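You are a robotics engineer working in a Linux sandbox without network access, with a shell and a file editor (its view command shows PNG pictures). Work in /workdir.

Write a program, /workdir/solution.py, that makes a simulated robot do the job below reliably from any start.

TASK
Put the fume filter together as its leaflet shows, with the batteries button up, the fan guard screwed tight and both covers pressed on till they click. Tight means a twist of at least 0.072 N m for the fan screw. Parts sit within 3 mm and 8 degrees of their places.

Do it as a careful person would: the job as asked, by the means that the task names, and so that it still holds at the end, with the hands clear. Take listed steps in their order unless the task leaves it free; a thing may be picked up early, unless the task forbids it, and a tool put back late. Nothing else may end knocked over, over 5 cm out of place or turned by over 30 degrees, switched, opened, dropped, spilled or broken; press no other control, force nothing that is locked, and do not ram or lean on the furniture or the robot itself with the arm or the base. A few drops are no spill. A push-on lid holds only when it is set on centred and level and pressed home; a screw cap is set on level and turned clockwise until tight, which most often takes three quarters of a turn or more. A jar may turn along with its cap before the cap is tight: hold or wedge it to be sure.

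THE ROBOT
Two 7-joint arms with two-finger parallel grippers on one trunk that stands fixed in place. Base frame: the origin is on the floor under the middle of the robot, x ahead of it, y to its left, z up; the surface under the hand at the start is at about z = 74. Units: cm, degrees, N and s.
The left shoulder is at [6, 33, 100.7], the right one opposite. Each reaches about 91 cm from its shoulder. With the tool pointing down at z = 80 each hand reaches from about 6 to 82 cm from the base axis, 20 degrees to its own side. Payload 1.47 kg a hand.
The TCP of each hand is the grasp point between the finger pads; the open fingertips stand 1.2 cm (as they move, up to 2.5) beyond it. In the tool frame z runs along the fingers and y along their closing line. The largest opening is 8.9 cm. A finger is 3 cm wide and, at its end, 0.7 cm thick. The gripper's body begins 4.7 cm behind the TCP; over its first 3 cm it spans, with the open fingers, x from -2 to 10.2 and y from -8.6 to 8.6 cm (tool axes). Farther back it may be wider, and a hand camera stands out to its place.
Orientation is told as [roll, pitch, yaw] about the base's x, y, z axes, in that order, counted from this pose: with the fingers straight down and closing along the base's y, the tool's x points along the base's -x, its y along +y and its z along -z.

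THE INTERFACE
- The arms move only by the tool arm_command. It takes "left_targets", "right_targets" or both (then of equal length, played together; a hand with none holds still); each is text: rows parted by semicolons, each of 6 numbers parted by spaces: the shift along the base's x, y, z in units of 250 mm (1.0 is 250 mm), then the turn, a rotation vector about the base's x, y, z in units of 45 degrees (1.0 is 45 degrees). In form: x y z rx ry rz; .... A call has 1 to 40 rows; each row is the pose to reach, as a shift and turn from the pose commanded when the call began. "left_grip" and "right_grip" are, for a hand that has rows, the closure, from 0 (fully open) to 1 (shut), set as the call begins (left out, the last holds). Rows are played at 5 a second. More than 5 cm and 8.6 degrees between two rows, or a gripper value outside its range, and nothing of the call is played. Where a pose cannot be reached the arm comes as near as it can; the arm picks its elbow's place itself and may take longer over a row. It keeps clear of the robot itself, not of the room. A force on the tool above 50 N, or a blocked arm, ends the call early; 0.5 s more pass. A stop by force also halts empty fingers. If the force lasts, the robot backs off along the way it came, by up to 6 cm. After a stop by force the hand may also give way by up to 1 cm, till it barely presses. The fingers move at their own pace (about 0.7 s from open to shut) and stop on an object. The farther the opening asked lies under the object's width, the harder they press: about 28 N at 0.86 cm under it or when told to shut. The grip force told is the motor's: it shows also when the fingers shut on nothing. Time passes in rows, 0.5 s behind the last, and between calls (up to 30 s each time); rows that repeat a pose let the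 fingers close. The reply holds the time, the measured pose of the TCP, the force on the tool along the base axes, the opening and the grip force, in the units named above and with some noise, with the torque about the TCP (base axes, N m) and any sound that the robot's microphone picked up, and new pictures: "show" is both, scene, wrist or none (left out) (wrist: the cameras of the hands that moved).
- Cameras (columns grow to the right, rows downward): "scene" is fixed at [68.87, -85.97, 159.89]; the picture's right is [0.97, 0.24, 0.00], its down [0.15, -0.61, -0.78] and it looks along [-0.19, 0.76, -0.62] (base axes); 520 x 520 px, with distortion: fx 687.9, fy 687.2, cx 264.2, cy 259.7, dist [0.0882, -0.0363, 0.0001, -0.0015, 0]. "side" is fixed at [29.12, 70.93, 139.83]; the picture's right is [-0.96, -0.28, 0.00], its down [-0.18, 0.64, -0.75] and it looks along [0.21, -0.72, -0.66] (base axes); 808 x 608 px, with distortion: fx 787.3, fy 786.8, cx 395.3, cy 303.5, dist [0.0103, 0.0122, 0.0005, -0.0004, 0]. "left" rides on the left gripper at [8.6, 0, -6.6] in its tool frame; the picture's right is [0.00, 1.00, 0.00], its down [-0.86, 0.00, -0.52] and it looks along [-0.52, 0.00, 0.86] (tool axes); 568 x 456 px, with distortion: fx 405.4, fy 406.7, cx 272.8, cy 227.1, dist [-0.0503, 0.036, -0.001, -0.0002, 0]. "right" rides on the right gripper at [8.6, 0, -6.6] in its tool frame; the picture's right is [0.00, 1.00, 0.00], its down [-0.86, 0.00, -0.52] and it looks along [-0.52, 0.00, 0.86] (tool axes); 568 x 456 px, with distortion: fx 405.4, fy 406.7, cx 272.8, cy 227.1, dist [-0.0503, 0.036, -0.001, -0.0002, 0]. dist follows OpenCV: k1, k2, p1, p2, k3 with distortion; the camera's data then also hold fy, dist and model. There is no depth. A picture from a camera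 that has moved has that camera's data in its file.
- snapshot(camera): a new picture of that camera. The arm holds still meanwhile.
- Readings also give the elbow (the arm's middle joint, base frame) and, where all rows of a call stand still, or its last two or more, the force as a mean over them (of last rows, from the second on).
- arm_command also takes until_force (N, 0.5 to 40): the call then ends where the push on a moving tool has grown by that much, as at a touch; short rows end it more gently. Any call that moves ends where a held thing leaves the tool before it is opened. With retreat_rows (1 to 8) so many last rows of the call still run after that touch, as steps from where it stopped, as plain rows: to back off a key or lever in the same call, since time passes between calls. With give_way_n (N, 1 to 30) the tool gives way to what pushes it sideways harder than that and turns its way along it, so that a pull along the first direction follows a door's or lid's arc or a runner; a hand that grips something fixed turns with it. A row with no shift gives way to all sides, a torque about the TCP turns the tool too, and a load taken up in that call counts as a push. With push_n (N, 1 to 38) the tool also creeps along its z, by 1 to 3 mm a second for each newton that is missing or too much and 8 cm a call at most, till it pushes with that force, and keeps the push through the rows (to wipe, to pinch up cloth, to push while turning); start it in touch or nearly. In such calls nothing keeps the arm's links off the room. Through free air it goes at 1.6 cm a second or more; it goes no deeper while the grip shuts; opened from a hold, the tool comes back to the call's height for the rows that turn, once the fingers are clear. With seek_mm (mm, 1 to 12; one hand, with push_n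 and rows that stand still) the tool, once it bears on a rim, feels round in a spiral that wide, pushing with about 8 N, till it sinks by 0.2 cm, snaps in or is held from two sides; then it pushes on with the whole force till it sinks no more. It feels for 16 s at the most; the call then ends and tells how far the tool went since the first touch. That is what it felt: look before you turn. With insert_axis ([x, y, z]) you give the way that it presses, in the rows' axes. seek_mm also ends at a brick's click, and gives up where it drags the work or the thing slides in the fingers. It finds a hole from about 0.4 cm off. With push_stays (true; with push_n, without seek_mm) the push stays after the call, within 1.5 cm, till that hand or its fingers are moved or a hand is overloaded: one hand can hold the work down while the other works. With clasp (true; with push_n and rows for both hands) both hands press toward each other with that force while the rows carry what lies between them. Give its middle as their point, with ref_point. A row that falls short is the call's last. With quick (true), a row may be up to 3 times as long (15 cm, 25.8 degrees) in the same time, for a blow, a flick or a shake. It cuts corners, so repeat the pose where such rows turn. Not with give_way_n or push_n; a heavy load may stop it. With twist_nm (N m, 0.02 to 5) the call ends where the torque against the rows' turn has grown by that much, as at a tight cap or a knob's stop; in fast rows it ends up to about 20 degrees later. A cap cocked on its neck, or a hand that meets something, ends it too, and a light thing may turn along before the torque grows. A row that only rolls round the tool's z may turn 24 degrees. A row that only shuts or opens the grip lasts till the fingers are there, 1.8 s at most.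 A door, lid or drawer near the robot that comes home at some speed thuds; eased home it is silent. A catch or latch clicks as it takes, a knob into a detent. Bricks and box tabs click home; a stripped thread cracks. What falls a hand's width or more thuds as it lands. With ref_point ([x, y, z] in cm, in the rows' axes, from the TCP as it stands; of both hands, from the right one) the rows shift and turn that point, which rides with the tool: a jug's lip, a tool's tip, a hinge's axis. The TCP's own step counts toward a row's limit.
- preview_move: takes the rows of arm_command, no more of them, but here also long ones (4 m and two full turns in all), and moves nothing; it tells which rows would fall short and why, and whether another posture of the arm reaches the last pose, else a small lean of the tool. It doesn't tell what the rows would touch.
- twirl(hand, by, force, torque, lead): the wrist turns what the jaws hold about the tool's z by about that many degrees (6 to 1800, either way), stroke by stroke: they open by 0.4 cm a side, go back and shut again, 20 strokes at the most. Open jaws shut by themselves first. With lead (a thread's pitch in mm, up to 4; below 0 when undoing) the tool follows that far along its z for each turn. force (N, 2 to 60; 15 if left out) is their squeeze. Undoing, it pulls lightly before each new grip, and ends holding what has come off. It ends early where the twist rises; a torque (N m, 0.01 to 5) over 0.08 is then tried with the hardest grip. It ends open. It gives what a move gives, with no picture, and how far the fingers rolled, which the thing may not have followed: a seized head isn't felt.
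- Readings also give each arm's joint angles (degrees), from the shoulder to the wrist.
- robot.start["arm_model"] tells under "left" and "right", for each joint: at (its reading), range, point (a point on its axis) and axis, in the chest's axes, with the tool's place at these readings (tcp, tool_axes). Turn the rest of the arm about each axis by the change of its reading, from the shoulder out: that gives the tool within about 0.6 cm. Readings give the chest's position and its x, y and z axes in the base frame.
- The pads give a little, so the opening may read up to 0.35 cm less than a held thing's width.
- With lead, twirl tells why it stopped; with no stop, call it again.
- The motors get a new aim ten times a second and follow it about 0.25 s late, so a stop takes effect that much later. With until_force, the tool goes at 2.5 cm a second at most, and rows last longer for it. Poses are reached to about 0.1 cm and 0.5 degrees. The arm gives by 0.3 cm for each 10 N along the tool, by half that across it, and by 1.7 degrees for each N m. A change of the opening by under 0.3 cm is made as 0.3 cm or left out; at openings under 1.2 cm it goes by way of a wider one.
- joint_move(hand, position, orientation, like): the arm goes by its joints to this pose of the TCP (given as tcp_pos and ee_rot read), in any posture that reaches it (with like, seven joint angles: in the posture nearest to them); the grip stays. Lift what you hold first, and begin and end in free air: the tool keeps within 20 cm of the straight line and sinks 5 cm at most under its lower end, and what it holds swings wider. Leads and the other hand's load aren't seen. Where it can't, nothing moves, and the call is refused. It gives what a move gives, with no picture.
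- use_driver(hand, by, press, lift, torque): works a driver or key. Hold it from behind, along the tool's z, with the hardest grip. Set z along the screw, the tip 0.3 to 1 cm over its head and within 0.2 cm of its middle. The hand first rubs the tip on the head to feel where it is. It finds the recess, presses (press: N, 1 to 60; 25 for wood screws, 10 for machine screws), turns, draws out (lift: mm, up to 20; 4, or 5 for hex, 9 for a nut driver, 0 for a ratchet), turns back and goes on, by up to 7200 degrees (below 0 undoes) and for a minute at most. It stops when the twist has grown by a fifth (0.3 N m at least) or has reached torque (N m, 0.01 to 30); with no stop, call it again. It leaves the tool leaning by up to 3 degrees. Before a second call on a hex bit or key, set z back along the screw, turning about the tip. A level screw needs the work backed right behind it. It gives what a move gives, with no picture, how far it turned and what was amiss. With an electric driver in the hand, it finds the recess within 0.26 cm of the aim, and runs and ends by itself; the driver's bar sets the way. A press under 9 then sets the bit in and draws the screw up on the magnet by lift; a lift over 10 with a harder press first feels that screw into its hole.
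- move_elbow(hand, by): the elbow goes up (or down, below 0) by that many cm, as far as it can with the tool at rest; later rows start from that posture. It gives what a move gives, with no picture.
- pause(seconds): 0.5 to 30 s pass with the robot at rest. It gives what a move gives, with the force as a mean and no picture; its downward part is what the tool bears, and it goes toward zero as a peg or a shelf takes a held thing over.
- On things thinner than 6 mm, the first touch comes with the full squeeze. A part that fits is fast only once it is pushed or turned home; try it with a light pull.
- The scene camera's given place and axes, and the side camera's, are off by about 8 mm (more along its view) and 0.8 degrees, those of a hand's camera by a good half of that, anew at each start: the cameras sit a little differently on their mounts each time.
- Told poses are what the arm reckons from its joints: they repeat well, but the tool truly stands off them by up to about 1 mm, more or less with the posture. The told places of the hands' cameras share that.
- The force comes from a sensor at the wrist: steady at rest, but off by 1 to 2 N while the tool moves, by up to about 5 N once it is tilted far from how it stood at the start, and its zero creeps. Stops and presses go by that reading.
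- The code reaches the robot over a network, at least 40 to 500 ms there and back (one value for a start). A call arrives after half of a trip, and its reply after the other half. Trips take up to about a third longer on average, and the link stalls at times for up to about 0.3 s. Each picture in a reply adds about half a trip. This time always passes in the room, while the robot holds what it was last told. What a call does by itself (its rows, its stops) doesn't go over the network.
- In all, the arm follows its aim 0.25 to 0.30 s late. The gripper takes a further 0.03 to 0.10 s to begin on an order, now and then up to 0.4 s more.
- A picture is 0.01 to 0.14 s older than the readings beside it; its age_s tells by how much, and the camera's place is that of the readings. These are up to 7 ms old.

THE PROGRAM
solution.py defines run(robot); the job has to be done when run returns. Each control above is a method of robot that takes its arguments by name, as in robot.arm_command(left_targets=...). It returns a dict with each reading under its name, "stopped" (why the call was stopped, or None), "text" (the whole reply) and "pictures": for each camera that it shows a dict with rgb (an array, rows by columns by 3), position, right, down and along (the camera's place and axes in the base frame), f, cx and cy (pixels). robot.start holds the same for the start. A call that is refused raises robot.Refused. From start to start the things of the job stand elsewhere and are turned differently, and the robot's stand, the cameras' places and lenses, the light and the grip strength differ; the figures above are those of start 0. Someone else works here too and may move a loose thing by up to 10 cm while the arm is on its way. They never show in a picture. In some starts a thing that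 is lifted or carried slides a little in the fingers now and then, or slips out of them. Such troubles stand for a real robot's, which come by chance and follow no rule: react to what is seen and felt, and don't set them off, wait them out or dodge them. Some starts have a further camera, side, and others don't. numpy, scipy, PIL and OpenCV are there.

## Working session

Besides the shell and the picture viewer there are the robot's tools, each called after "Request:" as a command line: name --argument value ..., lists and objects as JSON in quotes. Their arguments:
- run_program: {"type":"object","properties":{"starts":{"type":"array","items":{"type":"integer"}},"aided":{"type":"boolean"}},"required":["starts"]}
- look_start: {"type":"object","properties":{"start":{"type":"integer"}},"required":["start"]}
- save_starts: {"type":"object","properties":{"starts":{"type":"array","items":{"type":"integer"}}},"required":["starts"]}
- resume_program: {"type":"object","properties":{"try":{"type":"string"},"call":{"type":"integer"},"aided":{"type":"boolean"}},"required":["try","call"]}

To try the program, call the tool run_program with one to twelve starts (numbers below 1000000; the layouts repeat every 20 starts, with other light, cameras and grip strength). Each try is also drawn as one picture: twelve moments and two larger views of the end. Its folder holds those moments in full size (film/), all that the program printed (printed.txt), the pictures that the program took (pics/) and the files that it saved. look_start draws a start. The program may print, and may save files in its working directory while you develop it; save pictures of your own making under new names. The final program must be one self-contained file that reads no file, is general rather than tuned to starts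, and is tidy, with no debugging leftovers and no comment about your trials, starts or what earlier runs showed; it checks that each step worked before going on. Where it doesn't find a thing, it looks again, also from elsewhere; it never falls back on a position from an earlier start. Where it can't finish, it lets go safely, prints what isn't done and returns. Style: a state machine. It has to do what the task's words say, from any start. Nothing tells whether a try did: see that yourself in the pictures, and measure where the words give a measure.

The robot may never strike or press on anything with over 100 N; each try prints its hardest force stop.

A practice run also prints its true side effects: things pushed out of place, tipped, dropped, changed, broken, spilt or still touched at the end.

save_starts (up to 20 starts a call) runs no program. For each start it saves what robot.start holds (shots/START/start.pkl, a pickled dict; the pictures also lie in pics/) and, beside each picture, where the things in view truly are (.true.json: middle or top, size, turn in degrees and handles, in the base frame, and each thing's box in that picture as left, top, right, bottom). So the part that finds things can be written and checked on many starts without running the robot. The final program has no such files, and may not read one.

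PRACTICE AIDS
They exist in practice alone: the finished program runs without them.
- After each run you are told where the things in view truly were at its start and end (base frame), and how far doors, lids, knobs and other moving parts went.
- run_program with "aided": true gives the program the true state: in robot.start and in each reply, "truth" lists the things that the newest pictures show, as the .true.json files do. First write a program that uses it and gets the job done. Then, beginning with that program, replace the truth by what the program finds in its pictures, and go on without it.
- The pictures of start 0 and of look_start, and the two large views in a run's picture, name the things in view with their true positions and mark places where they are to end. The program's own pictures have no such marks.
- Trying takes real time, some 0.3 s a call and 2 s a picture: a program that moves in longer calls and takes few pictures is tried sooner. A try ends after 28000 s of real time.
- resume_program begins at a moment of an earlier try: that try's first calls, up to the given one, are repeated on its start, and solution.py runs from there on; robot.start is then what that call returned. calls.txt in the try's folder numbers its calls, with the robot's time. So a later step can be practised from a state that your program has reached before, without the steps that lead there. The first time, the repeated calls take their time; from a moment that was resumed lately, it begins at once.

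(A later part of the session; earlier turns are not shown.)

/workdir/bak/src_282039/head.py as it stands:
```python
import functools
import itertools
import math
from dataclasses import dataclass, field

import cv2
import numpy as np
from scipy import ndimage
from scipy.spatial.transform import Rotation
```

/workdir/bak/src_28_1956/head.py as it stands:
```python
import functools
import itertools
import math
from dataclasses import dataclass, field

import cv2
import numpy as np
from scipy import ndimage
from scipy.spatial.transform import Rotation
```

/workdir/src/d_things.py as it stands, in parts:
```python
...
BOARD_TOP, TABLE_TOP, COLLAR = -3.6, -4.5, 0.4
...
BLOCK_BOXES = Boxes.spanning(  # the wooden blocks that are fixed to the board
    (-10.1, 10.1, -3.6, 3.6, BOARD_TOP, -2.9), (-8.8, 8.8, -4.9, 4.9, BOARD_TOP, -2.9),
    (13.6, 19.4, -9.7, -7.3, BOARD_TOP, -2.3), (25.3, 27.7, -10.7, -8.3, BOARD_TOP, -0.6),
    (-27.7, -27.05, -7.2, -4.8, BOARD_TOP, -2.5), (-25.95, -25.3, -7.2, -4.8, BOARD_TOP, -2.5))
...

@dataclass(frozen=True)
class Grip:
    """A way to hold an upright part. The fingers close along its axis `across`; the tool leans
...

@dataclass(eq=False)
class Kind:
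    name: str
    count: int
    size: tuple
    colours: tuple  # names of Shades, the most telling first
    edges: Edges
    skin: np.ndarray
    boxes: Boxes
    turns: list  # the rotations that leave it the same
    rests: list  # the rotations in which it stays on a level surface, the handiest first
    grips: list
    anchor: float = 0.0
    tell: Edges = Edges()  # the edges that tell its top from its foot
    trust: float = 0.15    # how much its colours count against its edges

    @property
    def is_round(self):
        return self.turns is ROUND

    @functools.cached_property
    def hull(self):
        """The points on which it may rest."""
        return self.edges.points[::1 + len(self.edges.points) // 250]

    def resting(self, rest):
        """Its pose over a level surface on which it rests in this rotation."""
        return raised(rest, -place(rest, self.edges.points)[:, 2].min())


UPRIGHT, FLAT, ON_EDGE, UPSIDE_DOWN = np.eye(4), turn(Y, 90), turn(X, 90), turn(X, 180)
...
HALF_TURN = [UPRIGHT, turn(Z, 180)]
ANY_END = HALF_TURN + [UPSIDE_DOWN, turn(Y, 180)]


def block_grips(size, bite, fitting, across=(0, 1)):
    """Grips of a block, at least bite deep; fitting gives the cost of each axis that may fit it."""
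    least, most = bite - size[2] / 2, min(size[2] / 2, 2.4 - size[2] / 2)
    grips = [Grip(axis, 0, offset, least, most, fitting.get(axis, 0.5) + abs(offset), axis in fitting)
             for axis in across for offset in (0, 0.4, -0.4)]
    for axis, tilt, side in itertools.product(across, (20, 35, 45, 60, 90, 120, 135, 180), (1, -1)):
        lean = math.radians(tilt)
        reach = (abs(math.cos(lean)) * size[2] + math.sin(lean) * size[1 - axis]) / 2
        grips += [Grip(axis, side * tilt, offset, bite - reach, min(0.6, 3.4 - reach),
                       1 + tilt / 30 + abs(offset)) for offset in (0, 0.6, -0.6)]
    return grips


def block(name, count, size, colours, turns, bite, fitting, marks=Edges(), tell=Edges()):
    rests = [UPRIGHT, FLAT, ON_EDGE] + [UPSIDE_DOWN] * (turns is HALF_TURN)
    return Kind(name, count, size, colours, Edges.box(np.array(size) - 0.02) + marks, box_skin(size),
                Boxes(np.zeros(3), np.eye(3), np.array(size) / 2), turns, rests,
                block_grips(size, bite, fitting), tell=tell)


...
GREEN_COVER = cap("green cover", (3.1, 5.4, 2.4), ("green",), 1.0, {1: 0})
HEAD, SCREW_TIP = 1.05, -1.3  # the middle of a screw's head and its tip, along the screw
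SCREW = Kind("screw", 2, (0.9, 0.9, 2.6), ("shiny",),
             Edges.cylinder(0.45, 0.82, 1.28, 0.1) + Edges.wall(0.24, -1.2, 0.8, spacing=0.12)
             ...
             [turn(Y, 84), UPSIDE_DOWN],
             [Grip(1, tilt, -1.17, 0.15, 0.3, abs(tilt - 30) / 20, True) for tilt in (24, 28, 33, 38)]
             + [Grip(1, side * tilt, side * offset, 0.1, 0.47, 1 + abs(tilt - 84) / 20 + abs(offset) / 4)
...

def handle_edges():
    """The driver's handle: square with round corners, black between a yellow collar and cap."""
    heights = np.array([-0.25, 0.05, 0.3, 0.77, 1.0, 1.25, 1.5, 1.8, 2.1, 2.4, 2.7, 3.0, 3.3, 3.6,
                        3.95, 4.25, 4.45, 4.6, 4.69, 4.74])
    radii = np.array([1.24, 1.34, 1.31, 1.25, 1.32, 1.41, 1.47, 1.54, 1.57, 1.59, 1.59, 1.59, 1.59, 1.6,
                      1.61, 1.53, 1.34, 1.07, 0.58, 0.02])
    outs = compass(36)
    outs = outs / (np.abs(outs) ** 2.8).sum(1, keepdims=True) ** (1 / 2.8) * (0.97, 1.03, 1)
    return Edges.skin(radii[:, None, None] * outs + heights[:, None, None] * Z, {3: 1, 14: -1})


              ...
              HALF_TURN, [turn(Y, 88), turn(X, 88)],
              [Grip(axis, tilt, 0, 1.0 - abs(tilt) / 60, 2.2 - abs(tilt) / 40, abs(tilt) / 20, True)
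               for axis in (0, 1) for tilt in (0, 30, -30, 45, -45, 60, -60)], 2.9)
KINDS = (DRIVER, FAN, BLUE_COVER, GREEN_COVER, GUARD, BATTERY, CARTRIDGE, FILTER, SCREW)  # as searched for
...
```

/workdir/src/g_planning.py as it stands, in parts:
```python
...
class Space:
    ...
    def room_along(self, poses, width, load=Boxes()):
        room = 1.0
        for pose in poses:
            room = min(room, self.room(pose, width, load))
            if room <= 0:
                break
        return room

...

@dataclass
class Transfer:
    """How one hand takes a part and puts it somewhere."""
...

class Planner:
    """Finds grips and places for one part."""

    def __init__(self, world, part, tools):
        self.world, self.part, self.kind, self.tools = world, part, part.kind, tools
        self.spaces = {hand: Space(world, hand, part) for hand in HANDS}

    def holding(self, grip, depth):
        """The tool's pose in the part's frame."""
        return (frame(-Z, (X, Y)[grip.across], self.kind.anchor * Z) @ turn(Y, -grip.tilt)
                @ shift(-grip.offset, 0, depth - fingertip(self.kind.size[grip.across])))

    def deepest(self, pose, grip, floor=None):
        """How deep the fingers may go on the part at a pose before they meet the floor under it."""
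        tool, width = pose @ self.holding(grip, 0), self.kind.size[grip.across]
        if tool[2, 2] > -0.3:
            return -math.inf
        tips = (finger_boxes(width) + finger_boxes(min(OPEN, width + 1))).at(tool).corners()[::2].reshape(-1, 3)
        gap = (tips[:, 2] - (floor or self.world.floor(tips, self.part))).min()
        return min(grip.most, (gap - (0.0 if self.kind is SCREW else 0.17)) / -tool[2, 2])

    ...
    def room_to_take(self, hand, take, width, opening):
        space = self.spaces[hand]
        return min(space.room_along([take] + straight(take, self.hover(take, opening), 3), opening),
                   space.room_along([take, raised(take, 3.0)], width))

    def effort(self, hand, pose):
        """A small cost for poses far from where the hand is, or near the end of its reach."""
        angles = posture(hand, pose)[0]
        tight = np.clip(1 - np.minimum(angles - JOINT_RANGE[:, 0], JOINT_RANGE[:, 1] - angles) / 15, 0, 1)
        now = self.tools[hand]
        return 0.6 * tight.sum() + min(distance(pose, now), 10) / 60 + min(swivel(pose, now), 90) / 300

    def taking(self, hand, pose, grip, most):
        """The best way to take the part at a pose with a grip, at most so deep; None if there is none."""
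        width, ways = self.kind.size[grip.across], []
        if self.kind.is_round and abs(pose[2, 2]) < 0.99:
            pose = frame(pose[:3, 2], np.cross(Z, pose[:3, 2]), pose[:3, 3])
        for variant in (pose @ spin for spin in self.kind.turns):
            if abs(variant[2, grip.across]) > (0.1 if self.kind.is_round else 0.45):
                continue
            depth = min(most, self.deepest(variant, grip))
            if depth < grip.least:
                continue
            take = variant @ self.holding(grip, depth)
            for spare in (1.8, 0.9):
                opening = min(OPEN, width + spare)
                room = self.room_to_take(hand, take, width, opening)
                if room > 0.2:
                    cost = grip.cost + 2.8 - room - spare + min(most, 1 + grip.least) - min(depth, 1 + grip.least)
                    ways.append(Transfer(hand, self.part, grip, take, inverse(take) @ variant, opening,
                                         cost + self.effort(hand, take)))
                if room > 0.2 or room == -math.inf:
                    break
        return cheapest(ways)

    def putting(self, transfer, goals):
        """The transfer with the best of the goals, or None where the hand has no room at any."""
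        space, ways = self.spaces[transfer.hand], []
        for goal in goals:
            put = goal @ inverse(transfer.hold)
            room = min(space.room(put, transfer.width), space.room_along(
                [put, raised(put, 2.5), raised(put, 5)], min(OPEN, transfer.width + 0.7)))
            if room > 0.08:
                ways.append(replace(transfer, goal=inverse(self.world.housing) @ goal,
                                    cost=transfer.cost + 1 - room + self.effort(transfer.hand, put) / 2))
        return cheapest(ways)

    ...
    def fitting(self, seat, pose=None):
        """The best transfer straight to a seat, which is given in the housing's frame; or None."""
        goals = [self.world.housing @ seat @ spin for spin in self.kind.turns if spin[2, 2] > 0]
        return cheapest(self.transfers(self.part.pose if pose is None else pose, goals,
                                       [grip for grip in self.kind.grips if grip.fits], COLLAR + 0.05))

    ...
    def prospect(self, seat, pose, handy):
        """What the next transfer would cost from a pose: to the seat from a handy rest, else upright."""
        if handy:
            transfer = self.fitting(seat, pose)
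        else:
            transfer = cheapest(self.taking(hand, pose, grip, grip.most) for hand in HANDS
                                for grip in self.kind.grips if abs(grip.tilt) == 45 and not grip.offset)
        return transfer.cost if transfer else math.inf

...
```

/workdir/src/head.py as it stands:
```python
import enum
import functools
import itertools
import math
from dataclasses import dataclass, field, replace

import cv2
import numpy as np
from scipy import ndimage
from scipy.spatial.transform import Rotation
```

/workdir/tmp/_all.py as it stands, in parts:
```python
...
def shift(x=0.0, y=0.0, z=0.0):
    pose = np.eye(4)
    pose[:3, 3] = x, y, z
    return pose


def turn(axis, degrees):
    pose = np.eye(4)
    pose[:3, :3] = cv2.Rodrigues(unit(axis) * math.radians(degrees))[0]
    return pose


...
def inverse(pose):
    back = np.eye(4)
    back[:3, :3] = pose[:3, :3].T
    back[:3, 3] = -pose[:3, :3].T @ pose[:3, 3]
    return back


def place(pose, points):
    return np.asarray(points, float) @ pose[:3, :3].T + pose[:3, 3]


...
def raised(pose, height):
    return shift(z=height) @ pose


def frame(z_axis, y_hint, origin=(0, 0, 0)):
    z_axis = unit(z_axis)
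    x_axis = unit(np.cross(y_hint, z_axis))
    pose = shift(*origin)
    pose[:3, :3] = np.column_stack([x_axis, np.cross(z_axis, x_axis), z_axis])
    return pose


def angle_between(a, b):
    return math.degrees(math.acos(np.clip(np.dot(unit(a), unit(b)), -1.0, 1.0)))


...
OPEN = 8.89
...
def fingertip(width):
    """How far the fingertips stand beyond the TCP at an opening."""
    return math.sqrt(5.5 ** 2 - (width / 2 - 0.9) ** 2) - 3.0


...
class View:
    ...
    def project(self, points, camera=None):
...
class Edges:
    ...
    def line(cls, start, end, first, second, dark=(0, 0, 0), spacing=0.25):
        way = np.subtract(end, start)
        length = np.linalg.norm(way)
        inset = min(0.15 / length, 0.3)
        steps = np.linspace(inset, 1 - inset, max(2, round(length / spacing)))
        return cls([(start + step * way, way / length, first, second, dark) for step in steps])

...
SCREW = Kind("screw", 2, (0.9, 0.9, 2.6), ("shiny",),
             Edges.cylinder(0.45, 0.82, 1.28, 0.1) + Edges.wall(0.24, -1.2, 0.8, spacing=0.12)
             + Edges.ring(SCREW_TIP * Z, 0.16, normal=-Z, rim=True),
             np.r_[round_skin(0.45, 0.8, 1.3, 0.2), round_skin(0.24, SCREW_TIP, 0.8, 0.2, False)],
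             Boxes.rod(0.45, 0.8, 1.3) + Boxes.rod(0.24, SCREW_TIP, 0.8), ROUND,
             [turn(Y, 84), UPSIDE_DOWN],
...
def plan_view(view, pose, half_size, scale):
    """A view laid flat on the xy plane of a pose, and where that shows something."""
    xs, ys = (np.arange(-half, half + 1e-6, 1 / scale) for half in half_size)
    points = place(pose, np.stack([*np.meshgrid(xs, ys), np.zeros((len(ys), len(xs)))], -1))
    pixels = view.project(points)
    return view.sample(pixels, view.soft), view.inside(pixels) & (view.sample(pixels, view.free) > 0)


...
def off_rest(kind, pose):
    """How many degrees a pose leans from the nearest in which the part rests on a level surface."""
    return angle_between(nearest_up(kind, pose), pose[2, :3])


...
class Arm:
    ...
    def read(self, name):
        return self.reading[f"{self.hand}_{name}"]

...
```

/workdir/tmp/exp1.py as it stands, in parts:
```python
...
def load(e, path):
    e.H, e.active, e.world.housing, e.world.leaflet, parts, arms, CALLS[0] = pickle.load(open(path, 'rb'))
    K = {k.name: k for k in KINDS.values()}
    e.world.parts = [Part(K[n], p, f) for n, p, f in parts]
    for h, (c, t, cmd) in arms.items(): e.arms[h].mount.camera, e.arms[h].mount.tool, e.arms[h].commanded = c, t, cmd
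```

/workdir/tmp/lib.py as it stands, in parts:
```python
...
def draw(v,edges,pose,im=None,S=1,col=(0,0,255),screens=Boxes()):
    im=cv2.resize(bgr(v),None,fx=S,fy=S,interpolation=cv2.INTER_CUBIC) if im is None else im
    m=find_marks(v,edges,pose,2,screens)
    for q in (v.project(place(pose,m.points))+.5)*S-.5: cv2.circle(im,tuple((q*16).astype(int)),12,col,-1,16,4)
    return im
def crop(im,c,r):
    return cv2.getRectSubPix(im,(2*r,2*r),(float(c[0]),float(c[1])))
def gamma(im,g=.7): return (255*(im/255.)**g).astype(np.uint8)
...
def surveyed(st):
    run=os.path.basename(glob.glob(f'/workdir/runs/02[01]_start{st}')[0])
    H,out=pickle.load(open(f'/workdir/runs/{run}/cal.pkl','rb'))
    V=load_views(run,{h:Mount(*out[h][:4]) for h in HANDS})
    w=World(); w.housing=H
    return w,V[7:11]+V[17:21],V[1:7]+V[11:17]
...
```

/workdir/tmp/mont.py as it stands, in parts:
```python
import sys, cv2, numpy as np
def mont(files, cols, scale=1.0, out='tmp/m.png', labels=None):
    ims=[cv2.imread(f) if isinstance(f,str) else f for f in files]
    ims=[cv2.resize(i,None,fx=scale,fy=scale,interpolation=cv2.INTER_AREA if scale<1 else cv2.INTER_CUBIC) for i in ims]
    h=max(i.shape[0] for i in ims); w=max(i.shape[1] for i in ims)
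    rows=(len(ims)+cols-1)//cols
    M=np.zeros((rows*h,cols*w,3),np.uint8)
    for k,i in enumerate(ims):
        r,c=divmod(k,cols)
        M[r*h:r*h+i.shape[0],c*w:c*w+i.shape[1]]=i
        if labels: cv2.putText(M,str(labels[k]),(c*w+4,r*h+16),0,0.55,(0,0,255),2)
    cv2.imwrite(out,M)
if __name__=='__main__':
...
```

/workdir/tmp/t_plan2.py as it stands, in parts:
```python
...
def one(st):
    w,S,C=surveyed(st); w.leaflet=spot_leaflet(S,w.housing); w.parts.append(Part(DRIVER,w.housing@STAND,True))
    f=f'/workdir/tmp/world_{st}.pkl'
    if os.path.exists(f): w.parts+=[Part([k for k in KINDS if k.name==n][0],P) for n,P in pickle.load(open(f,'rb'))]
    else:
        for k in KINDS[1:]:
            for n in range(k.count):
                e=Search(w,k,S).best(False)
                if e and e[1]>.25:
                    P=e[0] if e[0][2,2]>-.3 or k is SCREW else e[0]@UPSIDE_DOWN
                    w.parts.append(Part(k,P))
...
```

```bash
cd /workdir/tmp; cat > t_scr.py <<'EOF'
from lib import *
ims=[]
for st in (1,3,12,15,19,6):
    w,S,C=surveyed(st)
    for n,P in pickle.load(open(f'/workdir/tmp/world_{st}.pkl','rb')):
        if n=='screw':
            L=inverse(w.housing)@P; print(st,L[:3,3].round(2),L[:3,2].round(2), round(off_rest(SCREW,P)))
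            v=min(S+C,key=lambda v:np.linalg.norm(v.project(P[:3,3])-v.centre)+5*np.linalg.norm(v.eye-P[:3,3]))
            im=draw(v,SCREW.edges,P,S=2); c=crop(im,v.project(P[:3,3])*2,120); cv2.putText(c,str(st),(4,18),0,.6,(0,0,255),2); ims.append(gamma(c))
cv2.imwrite('m.png',np.vstack([np.hstack(ims[i:i+4]) for i in (0,4,8)]))
EOF
OMP_NUM_THREADS=1 timeout 300 python3 t_scr.py
```

```text
1 [ 3.77 -6.9  -3.24] [-0.61  0.79  0.1 ] 0
1 [17.03 -2.96 -3.22] [-0.44 -0.89  0.1 ] 0
3 [-12.08   1.13  -3.26] [0.95 0.3  0.1 ] 0
3 [19.38  9.6  -3.26] [ 0.91 -0.4   0.11] 0
12 [  5.85 -20.06  -3.23] [-0.93  0.36  0.1 ] 0
12 [ 8.91 11.66 -3.68] [-0.18 -0.81  0.56] 28
15 [-2.4   7.47 -3.26] [-0.9  -0.42  0.1 ] 0
15 [-5.19 12.51 -4.17] [-0.05 -0.99  0.11] 0
19 [ 0.18  9.12 -3.1 ] [0.05 0.92 0.4 ] 17
19 [ -2.24 -21.56  -3.22] [-0.85  0.51  0.1 ] 0
6 [ 0.33 -8.42 -3.25] [-0.99  0.11  0.1 ] 0
6 [ -2.27 -21.38  -3.24] [ 0.64 -0.76  0.11] 0
```

View /workdir/tmp/m.png

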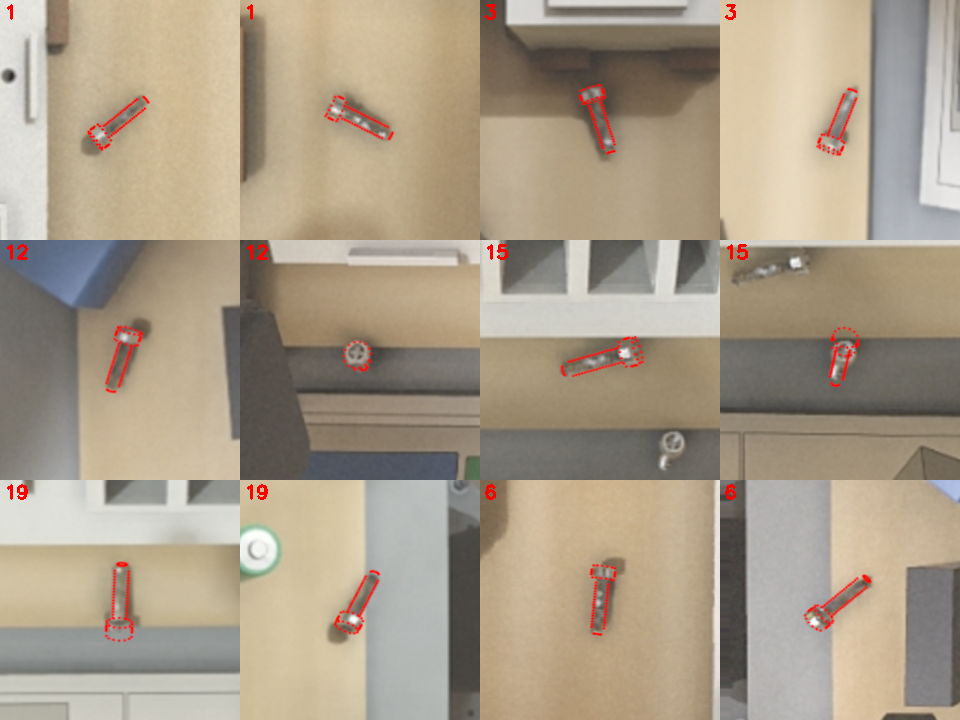

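```bash
cd /workdir/tmp; cat > t_blk.py <<'EOF'
from lib import *
ims=[]
for st in (3,15):
    w,S,C=surveyed(st)
    for v in (C[0],C[2]) if st==3 else (C[1],C[4]):
        im,_=plan_view(v,w.housing@shift(0,0,-2.9),(12,7),20)
        im=gamma(np.ascontiguousarray(im[::-1,:,::-1]).astype(np.uint8))
        for x in range(-12,13): cv2.line(im,((x+12)*20,0),((x+12)*20,12 if x%5==0 else 5),(0,0,255))
        for y in range(-7,8): cv2.line(im,(0,(7-y)*20),(12 if y%5==0 else 5,(7-y)*20),(0,0,255))
        ims.append(im)
cv2.imwrite('m.png',np.vstack([np.hstack(ims[:2]),np.hstack(ims[2:])]))
EOF
OMP_NUM_THREADS=1 timeout 300 python3 t_blk.py
```

```text
(no output)
```

View /workdir/tmp/m.png

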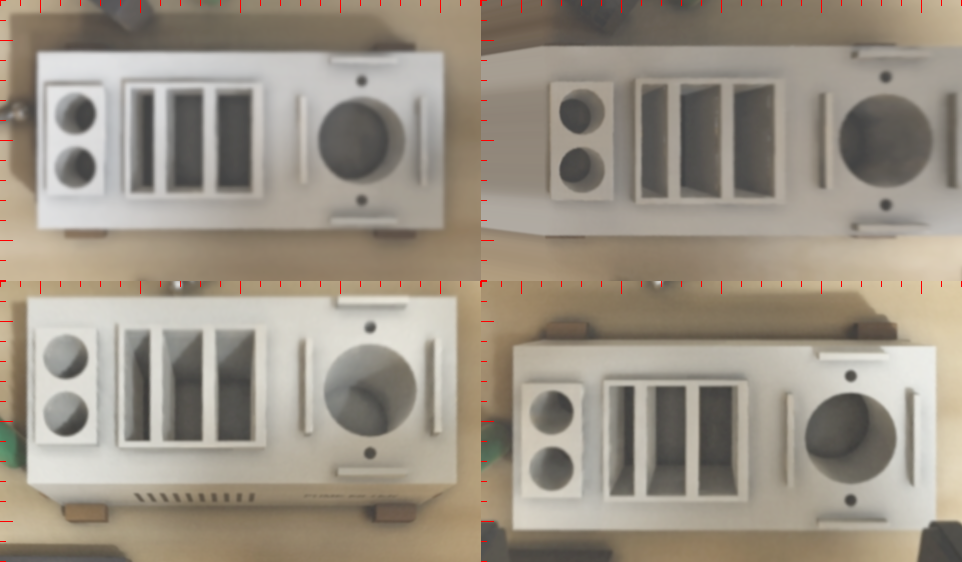

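```bash
cd /workdir; python3 - <<'EOF'
p='src/d_things.py'
s=open(p).read()
s=s.replace('''    (-10.1, 10.1, -3.6, 3.6, BOARD_TOP, -2.9), (-8.8, 8.8, -4.9, 4.9, BOARD_TOP, -2.9),
''','''    (-10.05, 10.05, -3.5, -1.5, BOARD_TOP, -2.9), (-10.05, 10.05, 1.5, 3.5, BOARD_TOP, -2.9),
    (-8.7, -6.7, -4.85, 4.85, BOARD_TOP, -2.9), (6.7, 8.7, -4.85, 4.85, BOARD_TOP, -2.9),
''')
a=s.index('@dataclass(frozen=True)\nclass Grip'); b=s.index('@dataclass(eq=False)\nclass Kind')
s=s[:a]+'''@dataclass(eq=False)
class Grip:
    """A way to hold a part: the tool's pose in its frame, with the fingertips level with the
    point that is gripped; they go from least to most deeper."""
    pose: np.ndarray
    width: float
    least: float
    most: float
    cost: float
    fits: bool = False  # good for fitting the part into its seat

    @property
    def tilt(self):
        return angle_between(self.pose[:3, 2], -Z)

    def tool(self, depth):
        return self.pose @ shift(z=depth - fingertip(self.width))


def approach(across, tilt, offset=0.0, height=0.0, skew=0.0, lean=0.0):
    """The tool on an upright part: closing along one of its axes, tilted about that axis, turned by
    skew and tilted again by lean. It passes the point at a height on the part's axis by offset."""
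    return frame(-Z, across, height * Z) @ turn(Y, -tilt) @ turn(Z, skew) @ turn(Y, -lean) @ shift(-offset)


'''+s[b:]
s=s.replace("    anchor: float = 0.0\n","")
a=s.index('def block_grips'); b=s.index('def block(name')
s=s[:a]+'''def block_grips(size, bite, fitting, axes=(0, 1)):
    """Grips of a block, at least bite deep; fitting gives the cost of each axis that may fit it."""
    least, most = bite - size[2] / 2, min(size[2] / 2, 2.4 - size[2] / 2)
    grips = [Grip(approach((X, Y)[axis], 0, offset), size[axis], least, most,
                  fitting.get(axis, 0.5) + abs(offset), axis in fitting)
             for axis in axes for offset in (0, 0.4, -0.4)]
    poses = [(approach((X, Y)[axis], side * tilt, offset), 1 + tilt / 30 + abs(offset))
             for axis in axes for side in (1, -1) for offset in (0, 0.6, -0.6)
             for tilt in (20, 35, 45, 60, 90, 120, 135, 180)]
    poses += [(approach((X, Y)[axis], 90, skew=skew, lean=lean), 5 + abs(lean) / 30)
              for axis in axes for skew in (90, -90) for lean in (0, 20, -20)]
    for pose, cost in poses:
        _, width, length = np.abs(pose[:3, :3].T) @ size
        grips.append(Grip(pose, width, bite - length / 2, min(0.6, 3.4 - length / 2), cost))
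    return grips


def screw_grips():
    """A screw is fitted with its head in the pads' corner: so it goes from lying to upright in one move.
    The other grips only move it, and hold it by the head or from end to end."""
    grips = [Grip(approach(Y, tilt, -1.17, HEAD), 0.9, 0.15, 0.3, abs(tilt - 30) / 20, True)
             for tilt in (24, 28, 33, 38)]
    slants = [(0, offset) for offset in (0, 0.8, -0.8, 1.25, -1.25)] + [
        (side * lean, side * 1.15) for lean in (12, 24, 40, 56) for side in (1, -1)]
    for (lean, offset), side in itertools.product(slants, (1, -1)):
        cost = 1 + abs(lean) / 20 + abs(offset) / 4
        grips += [Grip(approach(Y, side * 84, offset, HEAD, skew, lean), 0.9, 0.1, 0.47, cost + abs(skew) / 15)
                  for skew in (0, 20, -20, 40, -40)]
        grips += [Grip(approach(Y, 84, offset, 0, side * 90, lean), 2.6, 0.1, 0.47, cost + 4)]
    return grips


'''+s[b:]
a=s.index("             [Grip(1, tilt, -1.17, 0.15"); b=s.index("def handle_edges")
s=s[:a].rstrip()+" screw_grips(), trust=0.3)\n\n\n"+s[b:]
s=s.replace('''              [Grip(axis, tilt, 0, 1.0 - abs(tilt) / 60, 2.2 - abs(tilt) / 40, abs(tilt) / 20, True)
               for axis in (0, 1) for tilt in (0, 30, -30, 45, -45, 60, -60)], 2.9)''','''              [Grip(approach(across, tilt, 0, 2.9), width, 1.0 - abs(tilt) / 60, 2.2 - abs(tilt) / 40,
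                    abs(tilt) / 20, abs(tilt) < 90)
               for across, width in ((X, 3.1), (Y, 3.3)) for tilt in (0, 30, -30, 45, -45, 60, -60, 90, -90)])''')
s=s.replace('''HEAD, SCREW_TIP = 1.05, -1.3  # the middle of a screw's head and its tip, along the screw
''','')
s=s.replace('''def block_grips(''','''def block_grips(''').replace('''ANY_END = HALF_TURN + [UPSIDE_DOWN, turn(Y, 180)]
''','''ANY_END = HALF_TURN + [UPSIDE_DOWN, turn(Y, 180)]
HEAD, SCREW_TIP = 1.05, -1.3  # the middle of a screw's head and its tip, along the screw
''')
open(p,'w').write(s)

p='src/g_planning.py'
s=open(p).read()
a=s.index('@dataclass\nclass Transfer'); b=s.index('class Planner')
s=s[:a]+'''def squared(kind, hold):
    """How a part at this pose in the tool ends up once the pads have centred and aligned it."""
    own = np.abs(hold[1, :3]).argmax()
    across = kind.is_round and abs(hold[1, 2]) < 0.75
    old = hold[:3, 2 if kind.is_round else own]
    new = old * (1, 0, 1) if across else Y * np.sign(old[1])
    point = place(hold, HEAD * Z * (kind is SCREW and across))
    return shift(*point * (1, 0, 1)) @ turn(np.cross(old, new) + 1e-12, angle_between(old, new)) @ shift(*-point) @ hold


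@dataclass
class Transfer:
    """How one hand takes a part and puts it somewhere."""
    hand: str
    part: Part
    grip: Grip
    pose: np.ndarray  # the part's pose, or a turn of it that looks the same
    take: np.ndarray  # the tool's pose when the fingers shut
    opening: float
    cost: float
    goal: np.ndarray = None  # where the part is to be let go, in the housing's frame

    @property
    def hold(self):
        return squared(self.part.kind, inverse(self.take) @ self.pose)


'''+s[b:]
a=s.index('    def holding(self'); b=s.index('    def deepest')
s=s[:a]+s[b:]
s=s.replace("tool, width = pose @ self.holding(grip, 0), self.kind.size[grip.across]","tool, width = pose @ grip.tool(0), round(grip.width, 1)")
s=s.replace("width, ways = self.kind.size[grip.across], []\n        if self.kind.is_round","ways = []\n        if self.kind.is_round")
s=s.replace("if abs(variant[2, grip.across]) > (0.1 if self.kind.is_round else 0.45):","roll = abs(variant[2] @ grip.pose[:, 1])\n            if roll > (0.3 if self.kind.is_round else 0.45):")
s=s.replace("take = variant @ self.holding(grip, depth)","take = variant @ grip.tool(depth)")
s=s.replace('''                opening = min(OPEN, width + spare)
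                room = self.room_to_take(hand, take, width, opening)''','''                opening = min(OPEN, grip.width + spare)
                room = self.room_to_take(hand, take, grip.width, opening)''')
s=s.replace('''                    cost = grip.cost + 2.8 - room - spare + min(most, 1 + grip.least) - min(depth, 1 + grip.least)
                    ways.append(Transfer(hand, self.part, grip, take, inverse(take) @ variant, opening,
                                         cost + self.effort(hand, take)))''','''                    cost = grip.cost + 2.8 - room - spare + most - depth + 3 * roll + self.effort(hand, take)
                    ways.append(Transfer(hand, self.part, grip, variant, take, opening, cost))''')
s=s.replace('''        space, ways = self.spaces[transfer.hand], []
        for goal in goals:
            put = goal @ inverse(transfer.hold)
            room = min(space.room(put, transfer.width), space.room_along(
                [put, raised(put, 2.5), raised(put, 5)], min(OPEN, transfer.width + 0.7)))''','''        space, hold, width, ways = self.spaces[transfer.hand], transfer.hold, transfer.grip.width, []
        for goal in goals:
            put = goal @ inverse(hold)
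            room = min(space.room(put, width),
                       space.room_along([put, raised(put, 2.5), raised(put, 5)], min(OPEN, width + 0.7)))''')
s=s.replace("if abs(grip.tilt) == 45 and not grip.offset)","if abs(grip.tilt - 45) < 1)")
open(p,'w').write(s)
s=open('tmp/t_plan2.py').read().replace('t.width','t.grip.width'); open('tmp/t_plan2.py','w').write(s)
EOF
cd tmp; OMP_NUM_THREADS=1 timeout 570 python3 t_plan2.py 1 3 12 15 19 14 16 5 18
```

```text
1 bat:R bat:L yel:L car:L car:L fan:R fan:r(9)L scr:l(0)R scr:r(51)R[4s] blu:R gre:L 13
3 bat:R bat:R yel:L car:L car:L fan:L fan:R scr:l(0)L[4s] scr:R blu:R gre:L 8
12 bat:R bat:R yel:L car:R car:R fan:R fan:R scr:l(0)L scr:R blu:L gre:L 8
15 bat:L bat:L yel:L car:R car:R fan:R fan:R scr:l(0)L scr:l(24)L blu:L gre:L 9
19 bat:L bat:L yel:L car:L car:L fan:L fan:R scr:r(5)R[4s] scr:L blu:R gre:l(14)R 9
14 bat:r(0)L[5s] bat:l(13)l(45)L[11s] yel:L car:L car:R fan:R fan:R scr:R scr:L blu:L gre:l(7)L 19
16 bat:R bat:l(4)R yel:L car:L car:R fan:R fan:R scr:l(0)L[4s] scr:l(0)L[4s] blu:L gre:r(48)R 15
5 bat:L bat:r(55)L yel:L car:L car:L fan:R fan:R scr:r(0)R scr:l(46)R blu:R gre:L 12
18 bat:L bat:R yel:L car:R car:l(55)R fan:R fan:R scr:L scr:l(0)R[4s] blu:R gre:R 9
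```

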